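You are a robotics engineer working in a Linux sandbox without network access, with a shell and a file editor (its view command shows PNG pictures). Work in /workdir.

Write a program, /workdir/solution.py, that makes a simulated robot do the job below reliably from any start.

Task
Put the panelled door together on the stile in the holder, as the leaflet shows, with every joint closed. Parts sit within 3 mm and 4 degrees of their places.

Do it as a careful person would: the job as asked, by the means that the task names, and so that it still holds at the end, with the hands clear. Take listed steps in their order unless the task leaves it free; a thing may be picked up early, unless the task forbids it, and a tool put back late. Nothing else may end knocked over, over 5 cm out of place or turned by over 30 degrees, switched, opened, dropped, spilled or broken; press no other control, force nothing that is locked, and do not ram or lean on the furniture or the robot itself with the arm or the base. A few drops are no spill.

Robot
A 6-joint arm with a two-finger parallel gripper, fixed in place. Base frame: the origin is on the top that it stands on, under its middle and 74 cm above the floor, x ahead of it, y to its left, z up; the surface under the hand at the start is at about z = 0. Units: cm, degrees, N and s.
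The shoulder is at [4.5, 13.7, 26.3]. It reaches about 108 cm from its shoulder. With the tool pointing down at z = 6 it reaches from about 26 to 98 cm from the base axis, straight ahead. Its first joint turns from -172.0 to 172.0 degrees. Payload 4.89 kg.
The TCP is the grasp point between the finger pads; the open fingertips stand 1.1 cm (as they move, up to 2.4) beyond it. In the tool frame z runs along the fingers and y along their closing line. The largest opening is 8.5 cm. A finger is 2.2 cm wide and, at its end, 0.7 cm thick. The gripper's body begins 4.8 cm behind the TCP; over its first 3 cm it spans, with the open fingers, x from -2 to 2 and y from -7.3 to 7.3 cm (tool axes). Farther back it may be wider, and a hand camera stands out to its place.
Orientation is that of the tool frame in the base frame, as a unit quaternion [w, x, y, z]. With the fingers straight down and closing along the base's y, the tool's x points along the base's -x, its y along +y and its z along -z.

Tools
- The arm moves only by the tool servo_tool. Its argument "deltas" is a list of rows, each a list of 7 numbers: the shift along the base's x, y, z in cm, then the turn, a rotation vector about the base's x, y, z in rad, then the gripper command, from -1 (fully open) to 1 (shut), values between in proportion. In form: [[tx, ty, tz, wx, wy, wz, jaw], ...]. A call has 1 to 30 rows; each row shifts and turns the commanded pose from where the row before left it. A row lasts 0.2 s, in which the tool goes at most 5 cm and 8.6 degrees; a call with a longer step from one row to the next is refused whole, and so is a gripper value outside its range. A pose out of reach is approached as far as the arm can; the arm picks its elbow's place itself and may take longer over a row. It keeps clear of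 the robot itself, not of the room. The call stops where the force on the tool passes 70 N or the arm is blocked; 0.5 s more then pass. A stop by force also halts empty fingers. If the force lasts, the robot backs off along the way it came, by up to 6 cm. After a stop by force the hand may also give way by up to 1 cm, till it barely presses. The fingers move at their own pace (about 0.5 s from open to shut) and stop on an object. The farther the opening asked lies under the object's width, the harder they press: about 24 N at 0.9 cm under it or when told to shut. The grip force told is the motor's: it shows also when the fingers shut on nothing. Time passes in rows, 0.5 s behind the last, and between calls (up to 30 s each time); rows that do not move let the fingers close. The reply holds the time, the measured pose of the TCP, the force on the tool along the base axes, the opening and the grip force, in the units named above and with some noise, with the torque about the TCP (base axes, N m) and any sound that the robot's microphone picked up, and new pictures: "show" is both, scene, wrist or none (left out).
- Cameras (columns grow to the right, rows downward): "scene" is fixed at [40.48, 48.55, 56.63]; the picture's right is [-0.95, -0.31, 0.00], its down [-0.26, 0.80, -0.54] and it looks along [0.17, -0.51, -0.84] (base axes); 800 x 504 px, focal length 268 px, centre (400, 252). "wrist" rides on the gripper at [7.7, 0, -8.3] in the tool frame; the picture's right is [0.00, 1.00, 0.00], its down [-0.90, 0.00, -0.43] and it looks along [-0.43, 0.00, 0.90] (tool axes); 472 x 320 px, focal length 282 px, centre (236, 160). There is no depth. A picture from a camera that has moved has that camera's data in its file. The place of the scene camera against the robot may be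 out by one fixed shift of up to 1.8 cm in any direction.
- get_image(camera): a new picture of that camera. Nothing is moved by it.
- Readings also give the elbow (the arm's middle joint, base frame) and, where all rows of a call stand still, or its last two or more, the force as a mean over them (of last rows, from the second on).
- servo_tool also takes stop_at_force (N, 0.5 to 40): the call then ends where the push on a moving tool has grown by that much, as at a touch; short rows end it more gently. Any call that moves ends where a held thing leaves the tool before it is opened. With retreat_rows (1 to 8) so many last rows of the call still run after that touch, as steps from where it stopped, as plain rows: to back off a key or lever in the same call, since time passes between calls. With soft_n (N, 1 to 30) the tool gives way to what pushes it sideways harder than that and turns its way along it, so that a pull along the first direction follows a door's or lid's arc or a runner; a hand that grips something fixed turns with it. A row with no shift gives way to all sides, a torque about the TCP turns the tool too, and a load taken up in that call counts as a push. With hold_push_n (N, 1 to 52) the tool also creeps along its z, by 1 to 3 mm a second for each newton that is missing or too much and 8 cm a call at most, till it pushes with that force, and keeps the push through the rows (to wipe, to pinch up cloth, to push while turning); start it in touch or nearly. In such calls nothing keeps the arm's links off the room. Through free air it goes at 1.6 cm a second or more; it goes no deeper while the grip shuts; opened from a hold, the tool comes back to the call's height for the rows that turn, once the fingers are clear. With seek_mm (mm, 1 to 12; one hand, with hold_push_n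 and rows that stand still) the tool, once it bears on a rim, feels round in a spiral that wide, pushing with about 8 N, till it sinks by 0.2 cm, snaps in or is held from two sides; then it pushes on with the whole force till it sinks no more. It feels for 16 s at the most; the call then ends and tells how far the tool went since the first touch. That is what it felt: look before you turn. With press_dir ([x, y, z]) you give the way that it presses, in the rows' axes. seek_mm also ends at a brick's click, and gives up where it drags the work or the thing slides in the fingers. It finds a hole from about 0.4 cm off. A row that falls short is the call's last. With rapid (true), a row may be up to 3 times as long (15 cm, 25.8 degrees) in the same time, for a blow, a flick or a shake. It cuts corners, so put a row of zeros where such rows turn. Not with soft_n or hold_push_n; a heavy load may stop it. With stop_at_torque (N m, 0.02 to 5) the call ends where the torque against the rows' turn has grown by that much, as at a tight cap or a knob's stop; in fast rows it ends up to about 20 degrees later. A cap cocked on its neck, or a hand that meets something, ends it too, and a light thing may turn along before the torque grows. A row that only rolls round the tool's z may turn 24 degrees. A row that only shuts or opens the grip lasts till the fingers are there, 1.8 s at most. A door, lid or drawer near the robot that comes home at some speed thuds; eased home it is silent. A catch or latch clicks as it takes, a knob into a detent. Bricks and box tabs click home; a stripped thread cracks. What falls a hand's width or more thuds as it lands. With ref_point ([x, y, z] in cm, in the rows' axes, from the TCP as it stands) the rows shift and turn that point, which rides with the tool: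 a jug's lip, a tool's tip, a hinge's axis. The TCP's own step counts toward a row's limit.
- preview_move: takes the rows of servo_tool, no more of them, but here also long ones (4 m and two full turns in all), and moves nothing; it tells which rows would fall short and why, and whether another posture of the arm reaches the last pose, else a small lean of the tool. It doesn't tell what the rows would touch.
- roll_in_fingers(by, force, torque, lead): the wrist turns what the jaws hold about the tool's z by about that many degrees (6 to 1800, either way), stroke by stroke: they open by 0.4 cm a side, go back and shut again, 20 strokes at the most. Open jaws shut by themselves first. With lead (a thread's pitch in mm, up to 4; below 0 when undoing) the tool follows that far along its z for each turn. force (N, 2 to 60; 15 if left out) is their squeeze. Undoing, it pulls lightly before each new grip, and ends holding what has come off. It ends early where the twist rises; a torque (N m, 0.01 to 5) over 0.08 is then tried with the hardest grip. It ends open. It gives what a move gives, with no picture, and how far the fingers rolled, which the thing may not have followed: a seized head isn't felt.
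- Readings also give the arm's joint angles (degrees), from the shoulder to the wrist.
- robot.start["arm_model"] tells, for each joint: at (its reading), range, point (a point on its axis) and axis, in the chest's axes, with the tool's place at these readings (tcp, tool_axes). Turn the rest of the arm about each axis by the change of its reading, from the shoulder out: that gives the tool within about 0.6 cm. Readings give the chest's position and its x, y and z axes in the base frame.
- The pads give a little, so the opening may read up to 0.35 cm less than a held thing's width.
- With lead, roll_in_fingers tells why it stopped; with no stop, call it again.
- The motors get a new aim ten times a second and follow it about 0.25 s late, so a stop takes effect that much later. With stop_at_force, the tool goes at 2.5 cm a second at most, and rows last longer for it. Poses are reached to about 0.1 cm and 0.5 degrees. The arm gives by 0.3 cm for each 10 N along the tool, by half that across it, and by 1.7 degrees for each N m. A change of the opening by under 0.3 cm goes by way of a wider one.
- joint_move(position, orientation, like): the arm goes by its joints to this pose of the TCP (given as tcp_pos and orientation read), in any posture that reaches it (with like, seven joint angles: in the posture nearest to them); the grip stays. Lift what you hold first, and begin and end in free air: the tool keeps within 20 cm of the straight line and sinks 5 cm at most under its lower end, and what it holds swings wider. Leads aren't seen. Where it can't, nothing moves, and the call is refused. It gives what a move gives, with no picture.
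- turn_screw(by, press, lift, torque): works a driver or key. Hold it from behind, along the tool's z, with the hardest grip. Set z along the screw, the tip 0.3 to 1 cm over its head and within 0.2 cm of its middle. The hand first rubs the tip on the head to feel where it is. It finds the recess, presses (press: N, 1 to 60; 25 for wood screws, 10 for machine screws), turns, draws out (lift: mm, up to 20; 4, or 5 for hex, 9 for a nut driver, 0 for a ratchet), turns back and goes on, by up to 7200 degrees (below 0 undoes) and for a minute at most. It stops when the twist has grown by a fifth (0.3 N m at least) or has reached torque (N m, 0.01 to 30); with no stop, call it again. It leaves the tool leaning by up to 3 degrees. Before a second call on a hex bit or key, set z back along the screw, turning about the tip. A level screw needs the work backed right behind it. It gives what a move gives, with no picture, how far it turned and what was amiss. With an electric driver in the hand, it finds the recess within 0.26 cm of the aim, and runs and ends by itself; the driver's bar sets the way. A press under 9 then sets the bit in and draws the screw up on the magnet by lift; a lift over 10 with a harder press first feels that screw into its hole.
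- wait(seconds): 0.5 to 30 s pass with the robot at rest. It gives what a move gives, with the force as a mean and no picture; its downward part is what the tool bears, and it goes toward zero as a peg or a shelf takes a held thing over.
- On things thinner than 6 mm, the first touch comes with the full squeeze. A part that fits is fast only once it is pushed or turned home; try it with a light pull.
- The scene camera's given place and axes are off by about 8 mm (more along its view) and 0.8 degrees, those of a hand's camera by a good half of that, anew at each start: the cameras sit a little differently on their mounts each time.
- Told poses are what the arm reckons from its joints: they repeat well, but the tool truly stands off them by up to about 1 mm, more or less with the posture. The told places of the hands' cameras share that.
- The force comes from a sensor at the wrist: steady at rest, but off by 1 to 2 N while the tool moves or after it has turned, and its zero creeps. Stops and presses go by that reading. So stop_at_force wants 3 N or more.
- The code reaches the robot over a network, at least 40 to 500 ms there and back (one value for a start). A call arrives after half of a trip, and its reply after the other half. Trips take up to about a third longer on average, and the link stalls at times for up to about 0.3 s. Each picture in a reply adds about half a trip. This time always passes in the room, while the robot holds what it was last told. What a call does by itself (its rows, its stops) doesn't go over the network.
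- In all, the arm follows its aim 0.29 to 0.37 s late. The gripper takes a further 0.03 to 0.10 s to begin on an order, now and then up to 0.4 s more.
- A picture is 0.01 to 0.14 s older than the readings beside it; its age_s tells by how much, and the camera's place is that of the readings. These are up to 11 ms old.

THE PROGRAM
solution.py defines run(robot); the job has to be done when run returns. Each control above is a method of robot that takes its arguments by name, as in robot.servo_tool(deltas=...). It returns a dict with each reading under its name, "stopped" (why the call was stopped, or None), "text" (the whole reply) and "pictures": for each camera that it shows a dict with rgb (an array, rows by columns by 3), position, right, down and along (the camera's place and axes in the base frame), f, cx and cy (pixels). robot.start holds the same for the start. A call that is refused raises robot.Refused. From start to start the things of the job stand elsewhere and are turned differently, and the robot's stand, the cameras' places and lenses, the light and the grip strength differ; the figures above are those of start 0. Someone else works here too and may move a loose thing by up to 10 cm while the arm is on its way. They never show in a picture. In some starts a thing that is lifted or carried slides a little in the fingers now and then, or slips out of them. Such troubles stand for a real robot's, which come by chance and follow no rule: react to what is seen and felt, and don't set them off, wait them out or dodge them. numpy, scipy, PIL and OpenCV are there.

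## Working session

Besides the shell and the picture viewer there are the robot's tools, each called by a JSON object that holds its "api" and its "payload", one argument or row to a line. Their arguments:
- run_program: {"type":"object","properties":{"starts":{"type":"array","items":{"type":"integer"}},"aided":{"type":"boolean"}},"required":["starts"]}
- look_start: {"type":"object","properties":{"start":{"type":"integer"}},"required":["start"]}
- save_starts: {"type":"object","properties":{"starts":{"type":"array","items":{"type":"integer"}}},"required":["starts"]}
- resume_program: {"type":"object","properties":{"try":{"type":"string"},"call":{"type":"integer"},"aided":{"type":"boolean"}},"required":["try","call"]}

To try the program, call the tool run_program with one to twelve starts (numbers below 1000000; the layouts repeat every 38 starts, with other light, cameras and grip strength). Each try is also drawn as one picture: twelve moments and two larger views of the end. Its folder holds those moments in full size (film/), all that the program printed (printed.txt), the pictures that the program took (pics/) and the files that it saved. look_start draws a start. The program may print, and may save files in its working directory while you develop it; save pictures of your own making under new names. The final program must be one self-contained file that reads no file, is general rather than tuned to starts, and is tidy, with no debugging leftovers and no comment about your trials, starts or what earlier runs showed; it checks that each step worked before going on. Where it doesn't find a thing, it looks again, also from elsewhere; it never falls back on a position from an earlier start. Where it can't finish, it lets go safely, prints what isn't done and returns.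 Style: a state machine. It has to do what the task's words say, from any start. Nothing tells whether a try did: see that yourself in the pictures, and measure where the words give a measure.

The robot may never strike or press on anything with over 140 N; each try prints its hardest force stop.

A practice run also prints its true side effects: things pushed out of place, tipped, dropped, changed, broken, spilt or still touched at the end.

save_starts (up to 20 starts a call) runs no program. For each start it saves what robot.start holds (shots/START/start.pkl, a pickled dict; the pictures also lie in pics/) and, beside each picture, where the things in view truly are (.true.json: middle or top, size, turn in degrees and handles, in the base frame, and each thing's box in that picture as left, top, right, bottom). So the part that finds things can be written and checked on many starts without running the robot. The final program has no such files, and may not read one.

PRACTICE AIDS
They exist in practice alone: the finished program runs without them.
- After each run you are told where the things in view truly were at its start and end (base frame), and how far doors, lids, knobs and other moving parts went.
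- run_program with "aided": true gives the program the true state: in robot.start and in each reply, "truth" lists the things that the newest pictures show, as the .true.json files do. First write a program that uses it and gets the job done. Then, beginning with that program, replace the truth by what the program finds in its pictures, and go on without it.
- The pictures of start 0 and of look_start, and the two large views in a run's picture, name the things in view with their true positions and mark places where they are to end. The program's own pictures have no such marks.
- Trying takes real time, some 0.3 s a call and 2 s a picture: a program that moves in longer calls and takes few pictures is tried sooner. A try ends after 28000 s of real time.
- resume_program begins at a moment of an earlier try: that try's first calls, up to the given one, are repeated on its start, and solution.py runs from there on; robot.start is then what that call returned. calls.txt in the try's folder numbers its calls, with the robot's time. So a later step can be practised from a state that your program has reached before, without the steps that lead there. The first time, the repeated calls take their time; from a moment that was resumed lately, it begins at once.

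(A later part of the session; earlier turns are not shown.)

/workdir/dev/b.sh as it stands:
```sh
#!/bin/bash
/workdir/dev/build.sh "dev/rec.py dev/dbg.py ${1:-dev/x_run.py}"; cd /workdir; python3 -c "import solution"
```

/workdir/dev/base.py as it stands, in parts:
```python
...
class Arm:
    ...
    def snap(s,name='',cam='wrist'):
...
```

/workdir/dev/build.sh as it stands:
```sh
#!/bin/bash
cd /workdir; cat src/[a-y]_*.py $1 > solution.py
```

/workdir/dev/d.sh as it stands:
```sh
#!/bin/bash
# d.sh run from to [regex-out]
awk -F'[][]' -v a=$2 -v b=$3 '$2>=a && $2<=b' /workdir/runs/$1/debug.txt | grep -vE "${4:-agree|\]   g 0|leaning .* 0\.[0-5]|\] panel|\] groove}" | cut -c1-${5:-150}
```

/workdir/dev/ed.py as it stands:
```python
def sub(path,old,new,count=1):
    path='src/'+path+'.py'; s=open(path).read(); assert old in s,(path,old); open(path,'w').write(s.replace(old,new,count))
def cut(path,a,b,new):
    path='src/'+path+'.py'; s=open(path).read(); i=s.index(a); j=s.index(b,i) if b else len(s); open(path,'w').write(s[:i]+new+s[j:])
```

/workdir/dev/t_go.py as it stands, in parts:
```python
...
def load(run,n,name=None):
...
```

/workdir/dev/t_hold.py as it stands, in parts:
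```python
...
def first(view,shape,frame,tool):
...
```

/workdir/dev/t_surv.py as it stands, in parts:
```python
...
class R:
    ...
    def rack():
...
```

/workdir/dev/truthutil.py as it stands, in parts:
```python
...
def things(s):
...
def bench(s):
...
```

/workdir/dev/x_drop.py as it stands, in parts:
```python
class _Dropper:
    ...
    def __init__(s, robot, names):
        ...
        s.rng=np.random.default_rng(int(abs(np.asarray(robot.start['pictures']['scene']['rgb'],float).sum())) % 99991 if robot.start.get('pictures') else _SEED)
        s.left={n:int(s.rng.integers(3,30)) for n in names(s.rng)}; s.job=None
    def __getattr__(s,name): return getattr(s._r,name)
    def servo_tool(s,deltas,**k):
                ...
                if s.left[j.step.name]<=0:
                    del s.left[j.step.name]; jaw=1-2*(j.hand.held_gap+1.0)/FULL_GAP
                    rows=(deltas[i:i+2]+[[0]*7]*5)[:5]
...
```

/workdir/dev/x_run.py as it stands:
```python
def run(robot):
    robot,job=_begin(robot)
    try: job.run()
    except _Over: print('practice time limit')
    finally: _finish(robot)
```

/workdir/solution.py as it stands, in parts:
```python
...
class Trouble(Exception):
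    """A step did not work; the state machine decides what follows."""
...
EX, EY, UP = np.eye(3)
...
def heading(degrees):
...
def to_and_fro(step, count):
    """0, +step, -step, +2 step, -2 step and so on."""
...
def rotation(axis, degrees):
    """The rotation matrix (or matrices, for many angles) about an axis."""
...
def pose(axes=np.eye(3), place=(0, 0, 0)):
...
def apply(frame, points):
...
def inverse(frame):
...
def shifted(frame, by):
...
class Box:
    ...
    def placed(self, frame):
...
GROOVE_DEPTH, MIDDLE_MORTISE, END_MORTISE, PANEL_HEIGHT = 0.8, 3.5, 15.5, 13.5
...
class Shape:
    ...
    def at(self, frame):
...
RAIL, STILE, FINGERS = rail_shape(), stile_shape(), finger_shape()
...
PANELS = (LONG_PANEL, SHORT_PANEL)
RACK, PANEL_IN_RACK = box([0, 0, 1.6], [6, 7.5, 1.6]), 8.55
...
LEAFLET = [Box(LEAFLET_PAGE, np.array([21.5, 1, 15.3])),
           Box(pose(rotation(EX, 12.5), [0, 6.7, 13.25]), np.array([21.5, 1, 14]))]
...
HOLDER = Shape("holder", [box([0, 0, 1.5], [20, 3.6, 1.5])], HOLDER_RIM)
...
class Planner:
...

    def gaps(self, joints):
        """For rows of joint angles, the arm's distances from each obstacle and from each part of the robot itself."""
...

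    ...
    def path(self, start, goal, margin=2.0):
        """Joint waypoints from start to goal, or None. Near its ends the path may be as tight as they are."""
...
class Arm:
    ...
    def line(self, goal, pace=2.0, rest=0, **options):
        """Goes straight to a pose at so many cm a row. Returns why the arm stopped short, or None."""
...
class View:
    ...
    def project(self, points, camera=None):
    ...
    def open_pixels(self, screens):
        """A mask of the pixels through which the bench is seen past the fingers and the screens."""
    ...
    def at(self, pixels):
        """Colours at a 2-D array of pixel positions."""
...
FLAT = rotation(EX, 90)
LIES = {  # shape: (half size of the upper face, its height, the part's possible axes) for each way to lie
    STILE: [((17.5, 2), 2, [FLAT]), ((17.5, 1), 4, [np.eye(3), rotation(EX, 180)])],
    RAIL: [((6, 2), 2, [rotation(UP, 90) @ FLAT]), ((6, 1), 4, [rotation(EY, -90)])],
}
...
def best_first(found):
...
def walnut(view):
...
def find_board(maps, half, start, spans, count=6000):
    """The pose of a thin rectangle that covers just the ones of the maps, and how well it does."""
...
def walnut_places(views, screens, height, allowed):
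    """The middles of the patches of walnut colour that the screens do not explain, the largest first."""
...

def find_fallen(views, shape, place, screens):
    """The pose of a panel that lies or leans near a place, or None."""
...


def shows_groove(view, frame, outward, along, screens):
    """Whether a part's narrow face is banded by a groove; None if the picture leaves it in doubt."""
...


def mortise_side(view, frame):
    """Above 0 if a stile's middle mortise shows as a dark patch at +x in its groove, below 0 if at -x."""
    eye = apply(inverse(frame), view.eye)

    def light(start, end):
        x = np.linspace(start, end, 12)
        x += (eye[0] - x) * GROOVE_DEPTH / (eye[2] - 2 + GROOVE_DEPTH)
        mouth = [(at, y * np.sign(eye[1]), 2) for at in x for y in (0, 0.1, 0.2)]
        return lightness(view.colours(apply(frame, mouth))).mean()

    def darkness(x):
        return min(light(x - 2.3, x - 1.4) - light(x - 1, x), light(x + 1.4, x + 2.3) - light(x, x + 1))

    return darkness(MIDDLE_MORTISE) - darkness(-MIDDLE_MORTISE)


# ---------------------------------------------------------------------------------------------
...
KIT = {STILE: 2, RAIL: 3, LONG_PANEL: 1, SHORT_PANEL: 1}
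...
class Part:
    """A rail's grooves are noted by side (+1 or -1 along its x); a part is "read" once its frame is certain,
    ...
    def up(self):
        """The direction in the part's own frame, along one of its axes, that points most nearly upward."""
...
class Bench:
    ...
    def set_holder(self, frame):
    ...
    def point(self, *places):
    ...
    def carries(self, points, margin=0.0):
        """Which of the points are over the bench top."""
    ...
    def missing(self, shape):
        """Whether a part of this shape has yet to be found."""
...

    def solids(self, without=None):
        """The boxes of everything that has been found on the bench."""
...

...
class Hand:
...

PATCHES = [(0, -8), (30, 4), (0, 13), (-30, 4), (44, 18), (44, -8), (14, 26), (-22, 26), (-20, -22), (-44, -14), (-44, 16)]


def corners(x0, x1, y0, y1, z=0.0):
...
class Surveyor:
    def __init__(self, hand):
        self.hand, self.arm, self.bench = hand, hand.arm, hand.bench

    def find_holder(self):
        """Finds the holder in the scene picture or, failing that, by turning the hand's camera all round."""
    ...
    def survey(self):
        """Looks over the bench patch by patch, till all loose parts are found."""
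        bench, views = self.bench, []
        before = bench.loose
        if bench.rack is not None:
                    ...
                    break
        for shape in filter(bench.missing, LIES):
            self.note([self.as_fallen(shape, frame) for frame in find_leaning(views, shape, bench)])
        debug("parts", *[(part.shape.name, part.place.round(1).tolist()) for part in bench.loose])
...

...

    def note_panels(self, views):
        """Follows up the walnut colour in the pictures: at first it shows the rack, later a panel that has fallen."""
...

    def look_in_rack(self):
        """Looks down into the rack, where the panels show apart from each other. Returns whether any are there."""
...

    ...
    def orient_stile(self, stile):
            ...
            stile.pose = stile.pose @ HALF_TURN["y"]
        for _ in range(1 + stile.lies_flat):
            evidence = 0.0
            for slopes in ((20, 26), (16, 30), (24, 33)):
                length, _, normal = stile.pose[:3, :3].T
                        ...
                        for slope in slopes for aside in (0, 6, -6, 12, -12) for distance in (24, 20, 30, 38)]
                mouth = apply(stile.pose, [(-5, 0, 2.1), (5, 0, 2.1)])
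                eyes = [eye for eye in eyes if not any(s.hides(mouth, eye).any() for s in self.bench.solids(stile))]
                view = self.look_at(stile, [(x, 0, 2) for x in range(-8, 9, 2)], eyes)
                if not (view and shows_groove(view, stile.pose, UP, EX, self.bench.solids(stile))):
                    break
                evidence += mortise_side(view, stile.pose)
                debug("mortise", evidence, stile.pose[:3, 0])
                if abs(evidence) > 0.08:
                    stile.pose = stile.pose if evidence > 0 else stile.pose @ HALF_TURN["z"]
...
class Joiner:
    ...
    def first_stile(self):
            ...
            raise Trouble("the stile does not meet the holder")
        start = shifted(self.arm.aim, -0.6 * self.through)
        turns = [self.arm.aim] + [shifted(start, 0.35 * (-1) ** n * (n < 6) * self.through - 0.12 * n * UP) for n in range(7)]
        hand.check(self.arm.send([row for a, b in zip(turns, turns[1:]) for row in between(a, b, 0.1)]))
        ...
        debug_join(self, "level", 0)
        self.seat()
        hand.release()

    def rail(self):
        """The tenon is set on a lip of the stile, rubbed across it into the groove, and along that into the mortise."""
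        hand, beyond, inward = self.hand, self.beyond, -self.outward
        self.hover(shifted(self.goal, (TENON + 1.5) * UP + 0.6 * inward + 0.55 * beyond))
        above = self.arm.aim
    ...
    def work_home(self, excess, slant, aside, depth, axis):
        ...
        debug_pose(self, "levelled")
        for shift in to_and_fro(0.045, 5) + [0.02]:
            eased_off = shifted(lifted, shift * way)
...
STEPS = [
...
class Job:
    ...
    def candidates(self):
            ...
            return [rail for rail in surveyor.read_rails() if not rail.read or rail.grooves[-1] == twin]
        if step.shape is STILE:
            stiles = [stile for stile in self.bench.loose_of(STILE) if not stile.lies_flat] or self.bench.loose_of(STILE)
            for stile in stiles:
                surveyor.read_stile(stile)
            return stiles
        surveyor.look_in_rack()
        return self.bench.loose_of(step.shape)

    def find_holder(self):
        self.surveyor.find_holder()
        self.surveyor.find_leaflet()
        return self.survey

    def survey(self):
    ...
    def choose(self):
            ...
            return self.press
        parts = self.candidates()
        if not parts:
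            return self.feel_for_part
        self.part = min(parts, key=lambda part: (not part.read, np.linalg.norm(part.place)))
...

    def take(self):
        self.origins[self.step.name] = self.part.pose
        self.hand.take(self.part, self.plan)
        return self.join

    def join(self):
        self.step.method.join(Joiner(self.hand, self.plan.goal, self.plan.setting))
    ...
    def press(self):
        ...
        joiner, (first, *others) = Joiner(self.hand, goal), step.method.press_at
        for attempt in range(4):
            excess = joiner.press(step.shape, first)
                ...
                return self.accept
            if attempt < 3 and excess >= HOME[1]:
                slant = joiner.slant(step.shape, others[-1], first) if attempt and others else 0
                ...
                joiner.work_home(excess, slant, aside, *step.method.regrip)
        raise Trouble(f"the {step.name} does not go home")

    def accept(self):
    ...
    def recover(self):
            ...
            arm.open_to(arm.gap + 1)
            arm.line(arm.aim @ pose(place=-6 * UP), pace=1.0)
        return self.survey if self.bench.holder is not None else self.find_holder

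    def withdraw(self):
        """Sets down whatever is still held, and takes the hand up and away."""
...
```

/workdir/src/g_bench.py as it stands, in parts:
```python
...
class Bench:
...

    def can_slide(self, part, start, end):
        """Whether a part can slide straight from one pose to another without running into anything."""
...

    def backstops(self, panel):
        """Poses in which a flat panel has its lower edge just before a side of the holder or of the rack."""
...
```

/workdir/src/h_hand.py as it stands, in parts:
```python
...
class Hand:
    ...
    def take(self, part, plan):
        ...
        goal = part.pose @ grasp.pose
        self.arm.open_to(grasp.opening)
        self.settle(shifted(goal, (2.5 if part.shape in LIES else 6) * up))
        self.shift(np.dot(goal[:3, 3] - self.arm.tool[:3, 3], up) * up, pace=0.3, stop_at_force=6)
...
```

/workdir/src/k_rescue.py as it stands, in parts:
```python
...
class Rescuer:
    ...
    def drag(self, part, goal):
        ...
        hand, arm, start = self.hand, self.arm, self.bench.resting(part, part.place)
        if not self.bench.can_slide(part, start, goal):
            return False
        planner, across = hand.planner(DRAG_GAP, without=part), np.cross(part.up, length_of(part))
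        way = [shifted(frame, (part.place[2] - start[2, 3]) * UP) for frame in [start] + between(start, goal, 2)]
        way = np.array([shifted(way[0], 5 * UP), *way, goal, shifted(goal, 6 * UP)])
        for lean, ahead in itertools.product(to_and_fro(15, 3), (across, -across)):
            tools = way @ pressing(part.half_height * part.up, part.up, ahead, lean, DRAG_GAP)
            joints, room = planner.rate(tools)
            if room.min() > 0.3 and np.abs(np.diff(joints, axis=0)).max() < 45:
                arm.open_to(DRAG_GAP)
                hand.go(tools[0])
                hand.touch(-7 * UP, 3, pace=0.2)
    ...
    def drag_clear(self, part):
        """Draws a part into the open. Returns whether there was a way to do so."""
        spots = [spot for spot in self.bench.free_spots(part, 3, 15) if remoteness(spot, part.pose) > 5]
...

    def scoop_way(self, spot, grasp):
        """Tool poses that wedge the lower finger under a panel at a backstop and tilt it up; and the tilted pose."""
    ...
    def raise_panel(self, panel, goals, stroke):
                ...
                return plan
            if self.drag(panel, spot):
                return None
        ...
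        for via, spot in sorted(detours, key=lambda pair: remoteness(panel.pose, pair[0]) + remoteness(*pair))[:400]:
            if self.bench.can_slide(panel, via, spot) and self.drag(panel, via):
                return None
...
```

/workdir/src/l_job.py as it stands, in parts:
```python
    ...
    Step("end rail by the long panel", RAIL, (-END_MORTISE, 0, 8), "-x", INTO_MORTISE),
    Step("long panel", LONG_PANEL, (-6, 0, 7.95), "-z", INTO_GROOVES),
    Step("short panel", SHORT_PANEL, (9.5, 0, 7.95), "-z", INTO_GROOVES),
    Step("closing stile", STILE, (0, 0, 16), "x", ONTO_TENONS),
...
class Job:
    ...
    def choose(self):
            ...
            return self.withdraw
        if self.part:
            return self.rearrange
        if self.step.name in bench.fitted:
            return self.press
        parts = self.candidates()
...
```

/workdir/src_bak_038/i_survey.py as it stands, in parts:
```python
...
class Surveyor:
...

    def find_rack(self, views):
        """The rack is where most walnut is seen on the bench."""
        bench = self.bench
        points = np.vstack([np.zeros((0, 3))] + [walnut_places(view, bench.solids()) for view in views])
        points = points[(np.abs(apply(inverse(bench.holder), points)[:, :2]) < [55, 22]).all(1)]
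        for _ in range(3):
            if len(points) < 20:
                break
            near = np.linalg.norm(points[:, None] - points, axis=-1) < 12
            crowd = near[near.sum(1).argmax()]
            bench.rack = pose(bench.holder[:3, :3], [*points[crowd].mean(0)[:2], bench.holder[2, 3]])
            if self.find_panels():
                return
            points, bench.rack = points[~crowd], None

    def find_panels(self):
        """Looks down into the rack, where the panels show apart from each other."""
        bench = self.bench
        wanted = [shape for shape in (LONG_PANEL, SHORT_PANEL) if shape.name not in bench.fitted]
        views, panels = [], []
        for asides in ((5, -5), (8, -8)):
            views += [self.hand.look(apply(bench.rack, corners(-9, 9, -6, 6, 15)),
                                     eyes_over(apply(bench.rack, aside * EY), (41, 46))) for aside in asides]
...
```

```bash
cd /workdir; python3 - <<'E'
exec(open('dev/ed.py').read())
cut('f_find','def mortise_side(',None,'''def mortise_side(view, frame):
    """Above 0 if a stile's middle mortise shows at +x in its groove, below 0 if at -x.

    It may look darker or lighter than the groove's floor, so it is known by the sharp steps at its two ends.
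    """
    eye, floor = apply(inverse(frame), view.eye), np.arange(-7, 7, 0.04)
    mouth = floor + (eye[0] - floor) * GROOVE_DEPTH / (eye[2] - 2 + GROOVE_DEPTH)
    grid = np.stack(np.broadcast_arrays(mouth, np.linspace(-0.1, 0.3, 5)[:, None] * np.sign(eye[1]), 2), -1)
    light = np.log(view.at(view.project(apply(frame, grid))).mean(-1) + 12)
    steps = 12.5 * (gaussian_filter1d(light, 5, order=1) - gaussian_filter1d(light, 20, order=1))
    patch = np.sqrt(np.maximum(-(np.roll(steps, 29, 1) * np.roll(steps, -29, 1)).mean(0), 0))
    ahead, behind = (patch[np.abs(floor - x) < 0.6].max() for x in (MIDDLE_MORTISE, -MIDDLE_MORTISE))
    return ahead - behind


''')
cut('i_survey','''            for slopes in ((20, 26), (16, 30), (24, 33)):''','''                mouth = apply(stile.pose''','''            for count, shift in enumerate(to_and_fro(1.5, 3)[:6]):
                length, _, normal = stile.pose[:3, :3].T
                eyes = [stile.place + distance * heading(slope * stile.lies_flat)[:2] @ [normal, UP] + (shift + aside) * length
                        for distance, slope in GROOVE_SIGHTS[count % 3:] for aside in to_and_fro(5, 2)]
''')
sub('i_survey','for x in range(-8, 9, 2)], eyes)','for x in range(-7, 8, 2)], eyes)')
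sub('i_survey','abs(evidence) > 0.08','abs(evidence) > 0.22')
sub('i_survey','''(-44, 16)]
''','''(-44, 16)]
GROOVE_SIGHTS = [(20, 15), (16, 17), (24, 14), (20, 20), (24, 24), (30, 22), (38, 24)]  # distance and slope
''')
sub('j_join','to_and_fro(0.045, 5) + [0.02]','to_and_fro(0.06, 4) + [0.03]')
sub('l_job','for attempt in range(4):','for attempt in range(3):')
sub('l_job','if attempt < 3 and','if attempt < 2 and')
sub('l_job','''        raise Trouble(f"the {step.name} does not go home")
''','''        if step.shape is STILE:
            bench.fitted[step.name].pose = shifted(goal, excess * UP)
            return self.again(self.take_off)
        raise Trouble(f"the {step.name} does not go home")

    def take_off(self):
        """A stile that does not go home is laid on the bench, to be read and set afresh."""
        print(f"the {self.step.name} does not go home and is taken off again")
        self.part = self.bench.fitted.pop(self.step.name)
        self.part.askew = True
        self.bench.loose.append(self.part)
        return self.rearrange
''')
E
cat > dev/x_101.py <<'E'
def run(robot):
    global _POSES,_LIMIT
    _LIMIT=900
    robot,job=_begin(robot); b=job.bench
    b.door=pose(rotation(UP,-135),[47.42,12.05,3.2]); b.set_holder(shifted(b.door,-3.2*UP)); b.surveyed=True
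    S=_pk.loads(__import__('base64').b64decode(_OLD))
    b.leaflet=S['b']['leaflet']; b.rack=S['b']['rack']; job.hand.mount=S['mount']
    for s in STEPS:
        job.step=s; b.fitted[s.name]=Part(s.shape,job.goals[0]); job.checked.add(s.name)
    job.checked.remove(s.name); job.hand.arm.jaw=1.0
    b.fitted[s.name].pose=shifted(job.goals[0],1.2*UP); job.find_holder=job.take_off
    try: job.run()
    except _Over: print('limit')
    finally: _finish(robot)
E
dev/b.sh dev/x_101.py; python3 -c "
import pickle,base64
S=pickle.load(open('runs/053_start101/snap.pkl','rb')); print('_OLD=',base64.b64encode(pickle.dumps(S[452])))" >> solution.py; grep calibrated runs/05[39]_start101/debug.txt; python3 - <<'E'
import sys,pickle; sys.path.insert(0,'/workdir')
from solution import *
D=pickle.load(open('/tmp/mort.pkl','rb'))
print(sorted((round(s*mortise_side(v,f),2).item(),k) for k,v,f,s in D)[:14])
E
```

```text
runs/053_start101/debug.txt:[16] calibrated 7 [47.46,12.06,-0.09] 1.0 0.55 [-0.18,-0.06,-0.24,-0.01,0.01,-0.0]
runs/059_start101/debug.txt:[16] calibrated 7 [47.45,12.06,-0.1] 1.0 0.55 [-0.17,-0.05,-0.23,0,0.01,-0.0]
[(-0.04, '040:36:444'), (-0.01, '043:25:233'), (0.01, '053:101:446'), (0.02, '043:25:115'), (0.03, '031:1:541'), (0.04, '053:101:450'), (0.05, '043:18:130'), (0.06, '043:25:117'), (0.06, '046:27:450'), (0.07, '040:11:458'), (0.08, '031:11:40'), (0.08, '053:101:448'), (0.09, '043:18:128'), (0.09, '053:100:592')]
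```

{"api": "resume_program", "payload": {
  "try": "052_start101",
  "call": 640,
  "aided": true
}}

```text
start 101: the program ran to its end; ended at 2063 s after 259 calls; force stops 0; side effects: none; picture: runs/060_start101/film.png
truly, at the start (base frame, cm): door stile middle [38.9, 21.6, 1.0], turned -120.0 degrees; end rail middle [67.2, 28.1, 1.0], turned -134.0 degrees; end rail middle [80.7, 40.3, 1.0], turned -111.0 degrees; twin-grooved rail middle [70.4, 37.5, 1.0], turned -136.0 degrees; long walnut panel middle [27.2, -14.5, 8.6], turned -135.0 degrees; short walnut panel middle [20.9, -8.1, 8.6], turned -135.0 degrees; door stile middle [55.2, 8.3, 2.0], turned -144.0 degrees
truly, at the end (base frame, cm): door stile middle [47.4, 12.0, 19.2], turned -135.0 degrees; end rail middle [36.5, 1.1, 11.2], turned 45.0 degrees; end rail middle [58.4, 23.0, 11.2], turned -135.0 degrees; twin-grooved rail middle [45.0, 9.6, 11.2], turned 45.0 degrees; long walnut panel middle [51.6, 16.3, 11.2], turned -135.0 degrees; short walnut panel middle [40.8, 5.4, 11.2], turned 45.0 degrees; door stile middle [47.4, 12.0, 3.2], turned -135.0 degrees; leaflet middle [83.8, 12.1, 13.3], turned -138.0 degrees
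the closing stile does not go home and is taken off again
rearrange: the stile slipped out of the fingers
join: the stile slipped out of the fingers
The door is together, and every joint was felt closed.
```

```bash
cd /workdir; dev/d.sh 060_start101 0 999 "agree|\]   g [01]|\] groove" 130
```

```text
[0] == take_off closing stile
[0] == rearrange closing stile
[8] gripped 2.0
[11] EVENT ['heard: thud', 'stopped in row 22: the held thing left the tool']
[11] TROUBLE the stile slipped out of the fingers
[11] == recover closing stile
[13] == survey closing stile
[22] parts ('stile', [48.4, 24.9, 2.0])
[22] == choose closing stile
[24] look at stile 1.0 [0.02,-0.02,0,0,0,0.04]
[24] mortise 0.08 [0.63,0.78,0.0]
[26] look at stile 1.0 [0,0,0,0,0,0.04]
[26] mortise 0.43 [0.63,0.78,0.0]
[28] look at stile 0.75 [0,0.06,0,0,0,-0.05]
[28] == rearrange closing stile
[32] look at stile 1.0 [-0.06,0.03,0,0,0,0.03]
[38] gripped 2.0
[48] == survey closing stile
[57] parts ('stile', [46.3, 29.8, 1.0])
[57] == choose closing stile
[59] look at stile 1.0 [-0.67,0.33,0,0,0,0.2]
[59] mortise 0.09 [-0.86,-0.52,-0.0]
[61] look at stile 0.98 [-0.02,-0.08,0,0,0,-0.18]
[61] mortise 0.23 [-0.86,-0.52,-0.0]
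[63] look at stile 1.0 [0.73,-0.17,0,0,0,0.02]
[63] == take closing stile 6.55 1.0 1.0 [-0.62,-0.79,-0.0]
[65] look at stile 1.0 [0.02,-0.04,0,0,0,0.01]
[72] gripped 4.0
[74] == join closing stile
[75] EVENT ['stopped in row 18: the held thing left the tool']
[75] TROUBLE the stile slipped out of the fingers
[75] == recover closing stile
[77] == survey closing stile
[86] parts ('stile', [42.5, 19.3, 1.0])
[86] == choose closing stile
[88] look at stile 0.99 [-0.8,0.16,0,0,0,0.18]
[88] mortise 0.06 [-0.75,-0.66,-0.0]
[90] look at stile 1.0 [0.07,-0.09,0,0,0,-0.1]
[90] mortise 0.1 [-0.75,-0.66,-0.0]
[92] look at stile 0.77 [0.06,0.19,0,0,0,0.13]
[92] mortise 0.12 [-0.75,-0.66,-0.0]
[94] look at stile 1.0 [0.03,-0.18,0,0,0,-0.07]
[94] mortise 0.16 [-0.75,-0.66,-0.0]
[96] look at stile 1.0 [0.7,0.74,0,0,0,0.04]
[96] mortise 0.24 [-0.75,-0.66,-0.0]
[99] look at stile 1.0 [-0.09,-0.79,0,0,0,-0.16]
[99] == take closing stile 6.6 1.0 1.0 [-0.62,-0.79,-0.0]
[102] look at stile 1.0 [0.02,-0.02,0,0,0,-0.02]
[108] gripped 4.0
[110] == join closing stile
[115] hover 0 off [-2.18,0.68,3.63] [-0.03,-4.31,-0.21] true [-2.24,0.76,3.6] 176
[123] crept 6 off [-2.18,0.69,3.07] [-0.03,-4.31,-0.21] true [-2.24,0.76,3.1] 176
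[153] felt in 5 off [-2.22,0,2.65] [-0.01,-4.54,-0.21] true [-2.24,0.05,2.7] 175
[159] crept 4 off [-2.19,0,2.31] [-0.08,-4.37,-0.13] true [-2.24,0.05,2.3] 176
[185] crept 23 off [0.32,-0.01,2.48] [-0.08,-4.37,-0.3] true [0.3,0.05,2.5] 176
[198] felt in 0 off [0.42,0.08,1.75] [-0.09,-2.3,-0.06] true [0.37,0.12,1.8] 178
[210] felt in 0 off [0.44,0.02,1.33] [-0.39,-0.2,-0.14] true [0.45,0.05,1.4] 179
[213] == press closing stile
[219] press 3.5 1.17 0.0
[228]   g probe 0.0 -0.01
[230]   g probe 0.06 0.02
[232]   g probe -0.06 0.71
[236] seat 1 off [-2.52,-0.11,-1.41] [-36.29,-105.41,-105.31] true [-0.05,-0.02,0.0] 180
[244] press 3.5 -0.02 0.0
[250] press 15.5 -0.01 0.0
[256] press -15.5 -0.02 0.0
[257] == accept closing stile
[257] == choose closing stile
[257] == withdraw 
```

```bash
cd /workdir; python3 - <<'E'
exec(open('dev/ed.py').read())
sub('i_survey','''        for _ in range(1 + stile.lies_flat):
            evidence = 0.0
''','''        for _ in range(1 + stile.lies_flat):
            evidence, middle = 0.0, stile.place
''')
sub('i_survey','''                evidence += mortise_side(view, stile.pose)
''','''                stile.pose = shifted(stile.pose, np.dot(middle - stile.place, length) * length)
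                evidence += mortise_side(view, stile.pose)
''')
# fallen panels
cut('f_find','def find_fallen(','def shows_groove(','''def find_fallen(views, shapes, place, bench):
    """Pairs of shape and pose for a panel that lies or leans near a place, the best borne out first."""
    maps = [(view, np.where(walnut(view), np.where(view.open_pixels(bench.brown_things()), 1, 0.5),
                            np.where(view.open_pixels(bench.solids()), 0, np.nan))) for view in views]
    found = []
    for shape in shapes:
        frame, score = find_board(maps, shape.boxes[0].half, pose(FLAT, place + 3 * UP), np.diag([4, 4, 4, 1.2, 1.2, 1.6]), 40000)
        debug("fallen", shape.name, len(maps), score, frame[:3, 3], frame[2, :3])
        if score > 0.3 and frame[2, 3] > -0.5:
            found.append((score, (shape, frame)))
    return best_first(found)


''')
cut('g_bench','    def solids(','    def gaps(','''    def brown_things(self, without=None):
        """The boxes of the parts and of the leaflet, on all of which there may be the colour of walnut."""
        boxes = [solid for part in [*self.loose, *self.fitted.values()] if part is not without for solid in part.boxes]
        return boxes + ([] if self.leaflet is None else [board.placed(self.leaflet) for board in LEAFLET])

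    def solids(self, without=None):
        """The boxes of everything that has been found on the bench."""
        return HOLDER.at(self.holder) + ([] if self.rack is None else [RACK.placed(self.rack)]) + self.brown_things(without)

''')
cut('i_survey','    def note_panels(','    def look_in_rack(','''    def find_rack(self, views):
        """Follows up the walnut colour in the pictures till it has led to the panels in their rack."""
        bench = self.bench
        for place in walnut_places(views, bench.solids(), PANEL_IN_RACK, lambda points: bench.carries(points, (10, 18))):
            bench.rack = pose(bench.holder[:3, :3], [*place[:2], bench.holder[2, 3]])
            if self.look_in_rack():
                return
            bench.rack = None

    def note_fallen(self, views, examined):
        """Looks from several sides at each patch of walnut colour that is not yet examined, while a panel is missing."""
        bench = self.bench
        for place in walnut_places(views, bench.brown_things(), 2, bench.carries):
            shapes = list(filter(bench.missing, PANELS))
            if shapes and all(np.linalg.norm(place - other) > 6 for other in examined):
                examined.append(place)
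                eyes = [eyes_over(place + 14 * heading(angle), (38, 45)) for angle in range(0, 360, 90)]
                close = list(filter(None, [self.hand.look(place + corners(-12, 12, -12, 12), side) for side in eyes]))
                if len(close) > 1:
                    self.note([self.as_fallen(*found) for found in find_fallen(close, shapes, place - UP, bench)])

''')
cut('i_survey','        bench, views = self.bench, []\n        before','        for shape in filter(bench.missing, LIES):\n            self.note([self.as','''        bench, views, examined = self.bench, [], []
        before = bench.loose
        if bench.rack is not None:
            self.look_in_rack()
        bench.loose, bench.surveyed = [part for part in bench.loose if part not in before], False
        for count, (x, y) in enumerate(PATCHES + self.sidestep, 1):
            view = self.hand.look(bench.point(*corners(x - 26, x + 26, y - 14, y + 14)),
                                  eyes_over(bench.point([x * 0.8, max(y, 0), 0])[0], (50, 55)))
            if view:
                views.append(view)
                self.note_lying(view, before)
            if count >= 4:
                bench.loose = [part for part in bench.loose if part.shape in PANELS or self.agree(views, part)]
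                if bench.rack is None:
                    self.find_rack(views)
                else:
                    self.note_fallen(views, examined)
                if not any(bench.missing(shape) for shape in KIT):
                    break
        else:
            self.sidestep = self.random.uniform(-6, 6, 2)
''')
sub('i_survey','till all loose parts are found."""','till all loose parts are found; if they are not, from elsewhere next time."""')
sub('i_survey','''        self.hand, self.arm, self.bench = hand, hand.arm, hand.bench
''','''        self.hand, self.arm, self.bench = hand, hand.arm, hand.bench
        self.random, self.sidestep = np.random.default_rng(0), np.zeros(2)
''')
# first stile check
sub('j_join','''        start = shifted(self.arm.aim, -0.6 * self.through)
''','''        start, rim = shifted(self.arm.aim, -0.6 * self.through), hand.carried[2, 3]
''')
sub('j_join','''        self.seat()
        hand.release()

    def rail''','''        self.seat()
        debug("sunk", rim - hand.carried[2, 3])
        if rim - hand.carried[2, 3] < SLOT_DEPTH + 0.4:
            raise Trouble("the stile does not sink into the holder")
        hand.release()

    def rail''')
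sub('l_job','''            arm.line(arm.aim @ pose(place=-6 * UP), pace=1.0)
''','''            arm.line(arm.aim @ pose(place=-6 * UP), pace=1.0)
        for name in self.origins.keys() - self.checked:
            self.bench.fitted.pop(name, None)
''')
sub('l_job','''        parts = self.candidates()
        if not parts:
''','''        lost = self.step.name in self.origins and bench.missing(self.step.shape)
        parts = [] if lost else self.candidates()
        if not parts:
''')
sub('l_job','''    def take(self):
''','''    def take(self):
        """Picks the part up. A panel that has dropped back into the rack may stand high, so its top is felt first."""
        part = self.part
        if part.shape in PANELS and self.step.name in self.origins and not part.askew:
            part.pose = shifted(part.pose, max(Joiner(self.hand, part.pose).press(part.shape, 0, force=3), 0) * UP)
''')
sub('l_job','''        self.origins[self.step.name] = self.part.pose
        self.hand.take(self.part, self.plan)''','''        self.origins[self.step.name] = part.pose
        self.hand.take(part, self.plan)''')
E
dev/b.sh; cat dev/t_go.py | head -20; python3 - <<'E'
import pickle,sys; sys.path.insert(0,'/workdir')
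from solution import *
for r,n in ((23,455),(26,440),(36,435),(25,1378),(20,450)):
    L=[e for e in pickle.load(open(f'/workdir/runs/043_start{r}/log.pkl','rb'))['log'] if e['n']<=n+12 and e['n']>n-8]
    H=L[-1]['holder']; seen={}
    for e in L:
        for t in e['truth'] or []:
            if 'panel' in t['name']: seen[t['name'][:5]]=(apply(inverse(H),t['centre']).round(1).tolist(),round(t['yaw']-np.degrees(np.arctan2(H[1,0],H[0,0]))),t['tilt'],t['foot_top_z'])
    print(r,seen)
E
```

```text
import sys,os,pickle,glob,json,time
sys.path.insert(0,'dev')
exec(''.join(open(f).read() for f in sorted(glob.glob('src/[a-y]_*.py')))+open('dev/dbg.py').read())
class R:
    def __init__(s,run): s.start=pickle.load(open(f'runs/{run}/log.pkl','rb'))['start']
def load(run,n,name=None):
    job=Job(R(run)); S=pickle.load(open(f'runs/{run}/snap.pkl','rb')); _restore(job,S[n])
    job.step=next(s for s in STEPS if s.name not in job.checked)
    return job
23 {'long ': ([5.8, 0.0, 11.3], -180, 0, [4.4, 17.9]), 'short': ([-9.8, 3.7, 5.9], 166, 32, [-0.3, 11.9])}
26 {'long ': ([5.9, -0.0, 11.2], -180, 0, [4.4, 17.9]), 'short': ([1.6, -27.1, 0.7], -171, 90, [0.0, 1.4])}
36 {'long ': ([6.2, 0.0, 11.3], -180, 0, [4.4, 17.9]), 'short': ([-31.9, 12.7, 1.9], -181, 103, [-0.4, 4.0])}
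25 {'long ': ([-6.1, -0.1, 11.2], -180, 0, [4.4, 17.9]), 'short': ([-32.4, 3.9, 3.5], -137, 90, [2.8, 4.2])}
20 {'long ': ([6.1, -0.1, 11.2], -180, 0, [4.4, 17.9]), 'short': ([-9.8, -16.7, 0.7], -170, 90, [0.0, 1.4])}
```

```bash
cd /workdir; python3 - <<'E'
exec(open('dev/ed.py').read())
cut('g_bench','    def can_slide(','    def backstops(','''    def hindrance(self, part, start, end):
        """A measure of how much a part runs into things if it slides straight from one pose to another; 0 if not at all."""
        start = self.resting(Part(part.shape, start), start[:3, 3])
        overlap = np.maximum(0.2 - self.gaps(part, [start] + between(start, end, 1.5)), 0).sum(1)
        return max((overlap - 1.3 * np.minimum.accumulate(overlap)).max() - 0.1, 0)

''')
sub('k_rescue','''        if not self.bench.can_slide(part, start, goal):
            return False
''','')
sub('k_rescue','''        for lean, ahead in itertools.product(to_and_fro(15, 3), (across, -across)):''','''        for posture, lean, ahead in itertools.product((1, -1), to_and_fro(15, 3), (across, -across)):''')
sub('k_rescue','''            joints, room = planner.rate(tools)
            if room.min() > 0.3''','''            joints, room = planner.rate(tools, posture)
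            if room.min() > 0.3''')
sub('k_rescue','hand.go(tools[0])','hand.go(tools[0], posture)')
cut('k_rescue','''        """Draws a part into the open.''','    def scoop_way','''        """Draws a part into the open; one that is askew may brush past things. Returns whether there was a way to do so."""
        spots = [spot for spot in self.bench.free_spots(part, 3, 15) if remoteness(spot, part.pose) > 5]
        ways = sorted([(self.bench.hindrance(part, part.pose, spot), spot) for spot in spots[:120]], key=lambda way: way[0])
        return any(self.drag(part, spot) for hindrance, spot in ways[:60] if hindrance <= 6 * part.askew)

''')
sub('k_rescue','''            if self.drag(panel, spot):''','''            if not self.bench.hindrance(panel, panel.pose, spot) and self.drag(panel, spot):''')
sub('k_rescue','''            if self.bench.can_slide(panel, via, spot) and self.drag(panel, via):''','''            if not any(self.bench.hindrance(panel, *leg) for leg in ((panel.pose, via), (via, spot))) and self.drag(panel, via):''')
sub('l_job','(-6, 0, 7.95), "-z"','(-6, 0, 7.95), "-xyz"')
sub('l_job','(9.5, 0, 7.95), "-z"','(9.5, 0, 7.95), "-xyz"')
sub('l_job','''        if self.part:
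            return self.rearrange
''','''        if self.part:
            self.plan = self.part.shape is self.step.shape and self.part.shape in PANELS and self.plan_for(self.part)
            return self.take if self.plan else self.rearrange
''')
sub('h_hand','''        self.arm.open_to(grasp.opening)
        self.settle(''','''        wide = part.askew and self.planner(grasp.opening + 2, part).rate(goal, plan.taking)[1][0] > 0
        self.arm.open_to(grasp.opening + 2 * wide)
        self.settle(''')
s=open('dev/x_drop.py').read()
s=s.replace("s.left={n:int(s.rng.integers(3,30)) for n in names(s.rng)}; s.job=None","s.todo=names(s.rng); s.left={n:int(s.rng.integers(_LO,_HI)) for n in s.todo}; s.job=None")
s=s.replace("del s.left[j.step.name]; jaw","del s.left[j.step.name]; s.todo.remove(j.step.name); s.left.update({j.step.name:int(s.rng.integers(_LO,_HI))} if j.step.name in s.todo else {}); jaw")
s=s.replace("_SEED=1","_SEED=1; _LO,_HI=3,30").replace("    try: job.run()\n","    try: job.run()\n    except _Over: print('limit')\n")
open('dev/x_drop.py','w').write(s)
open('dev/x_pdrop.py','w').write(s+'''
_LO,_HI=9,27; _LIMIT=1750
STEPS=STEPS[:6]
def _NAMES(rng): return ['long panel','short panel']
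''')
E
grep -n can_slide src/*; dev/b.sh dev/x_pdrop.py; cat dev/t_fake.py | head -40
```

```text
exec(open('dev/t_plan.py').read().split("\nif __name__")[0])
class Fake(R):
    Refused=ValueError
    def __init__(s,n):
        R.__init__(s,n); s.k=Kinematics(s.start); s.T=pose(Rotation.from_quat(np.roll(s.start["orientation"],-1)).as_matrix(),s.start['tcp_pos']); s.calls=[]
    def servo_tool(s,deltas,**o):
        Q=[]
        for d in deltas: s.T=stepped(s.T,np.array(d)); Q.append(s.k.solve(s.T)[0])
        s.calls.append(np.array(Q))
        return {**s.start,'stopped':None,'tcp_pos':s.T[:3,3],'orientation':np.roll(Rotation.from_matrix(s.T[:3,:3]).as_quat(),1),'joint angles':np.insert(Q[-1],2,0),'finger_gap':4.25*(1-d[6])}
    def get_image(s,camera): return s.start
if __name__=='__main__':
    r=Fake(0); hand=Hand(r,Bench()); H=setup(0)[0].holder
    for eye in ([45,42,62],[58,5,60]): hand.look([[-10,-10,35],[-10,-10,80]],[np.array(eye)+[0,0,z] for z in (0,-10,10,-20)])
    for q in r.calls[1][6:13]:
        T,a,e,w,c=r.k.chain(q); print(q.round(),apply(inverse(H),np.vstack([e,w])).round(1).tolist())
    J=json.load(open('runs/013_start0/pics/002_wrist.json')); print(J)
```

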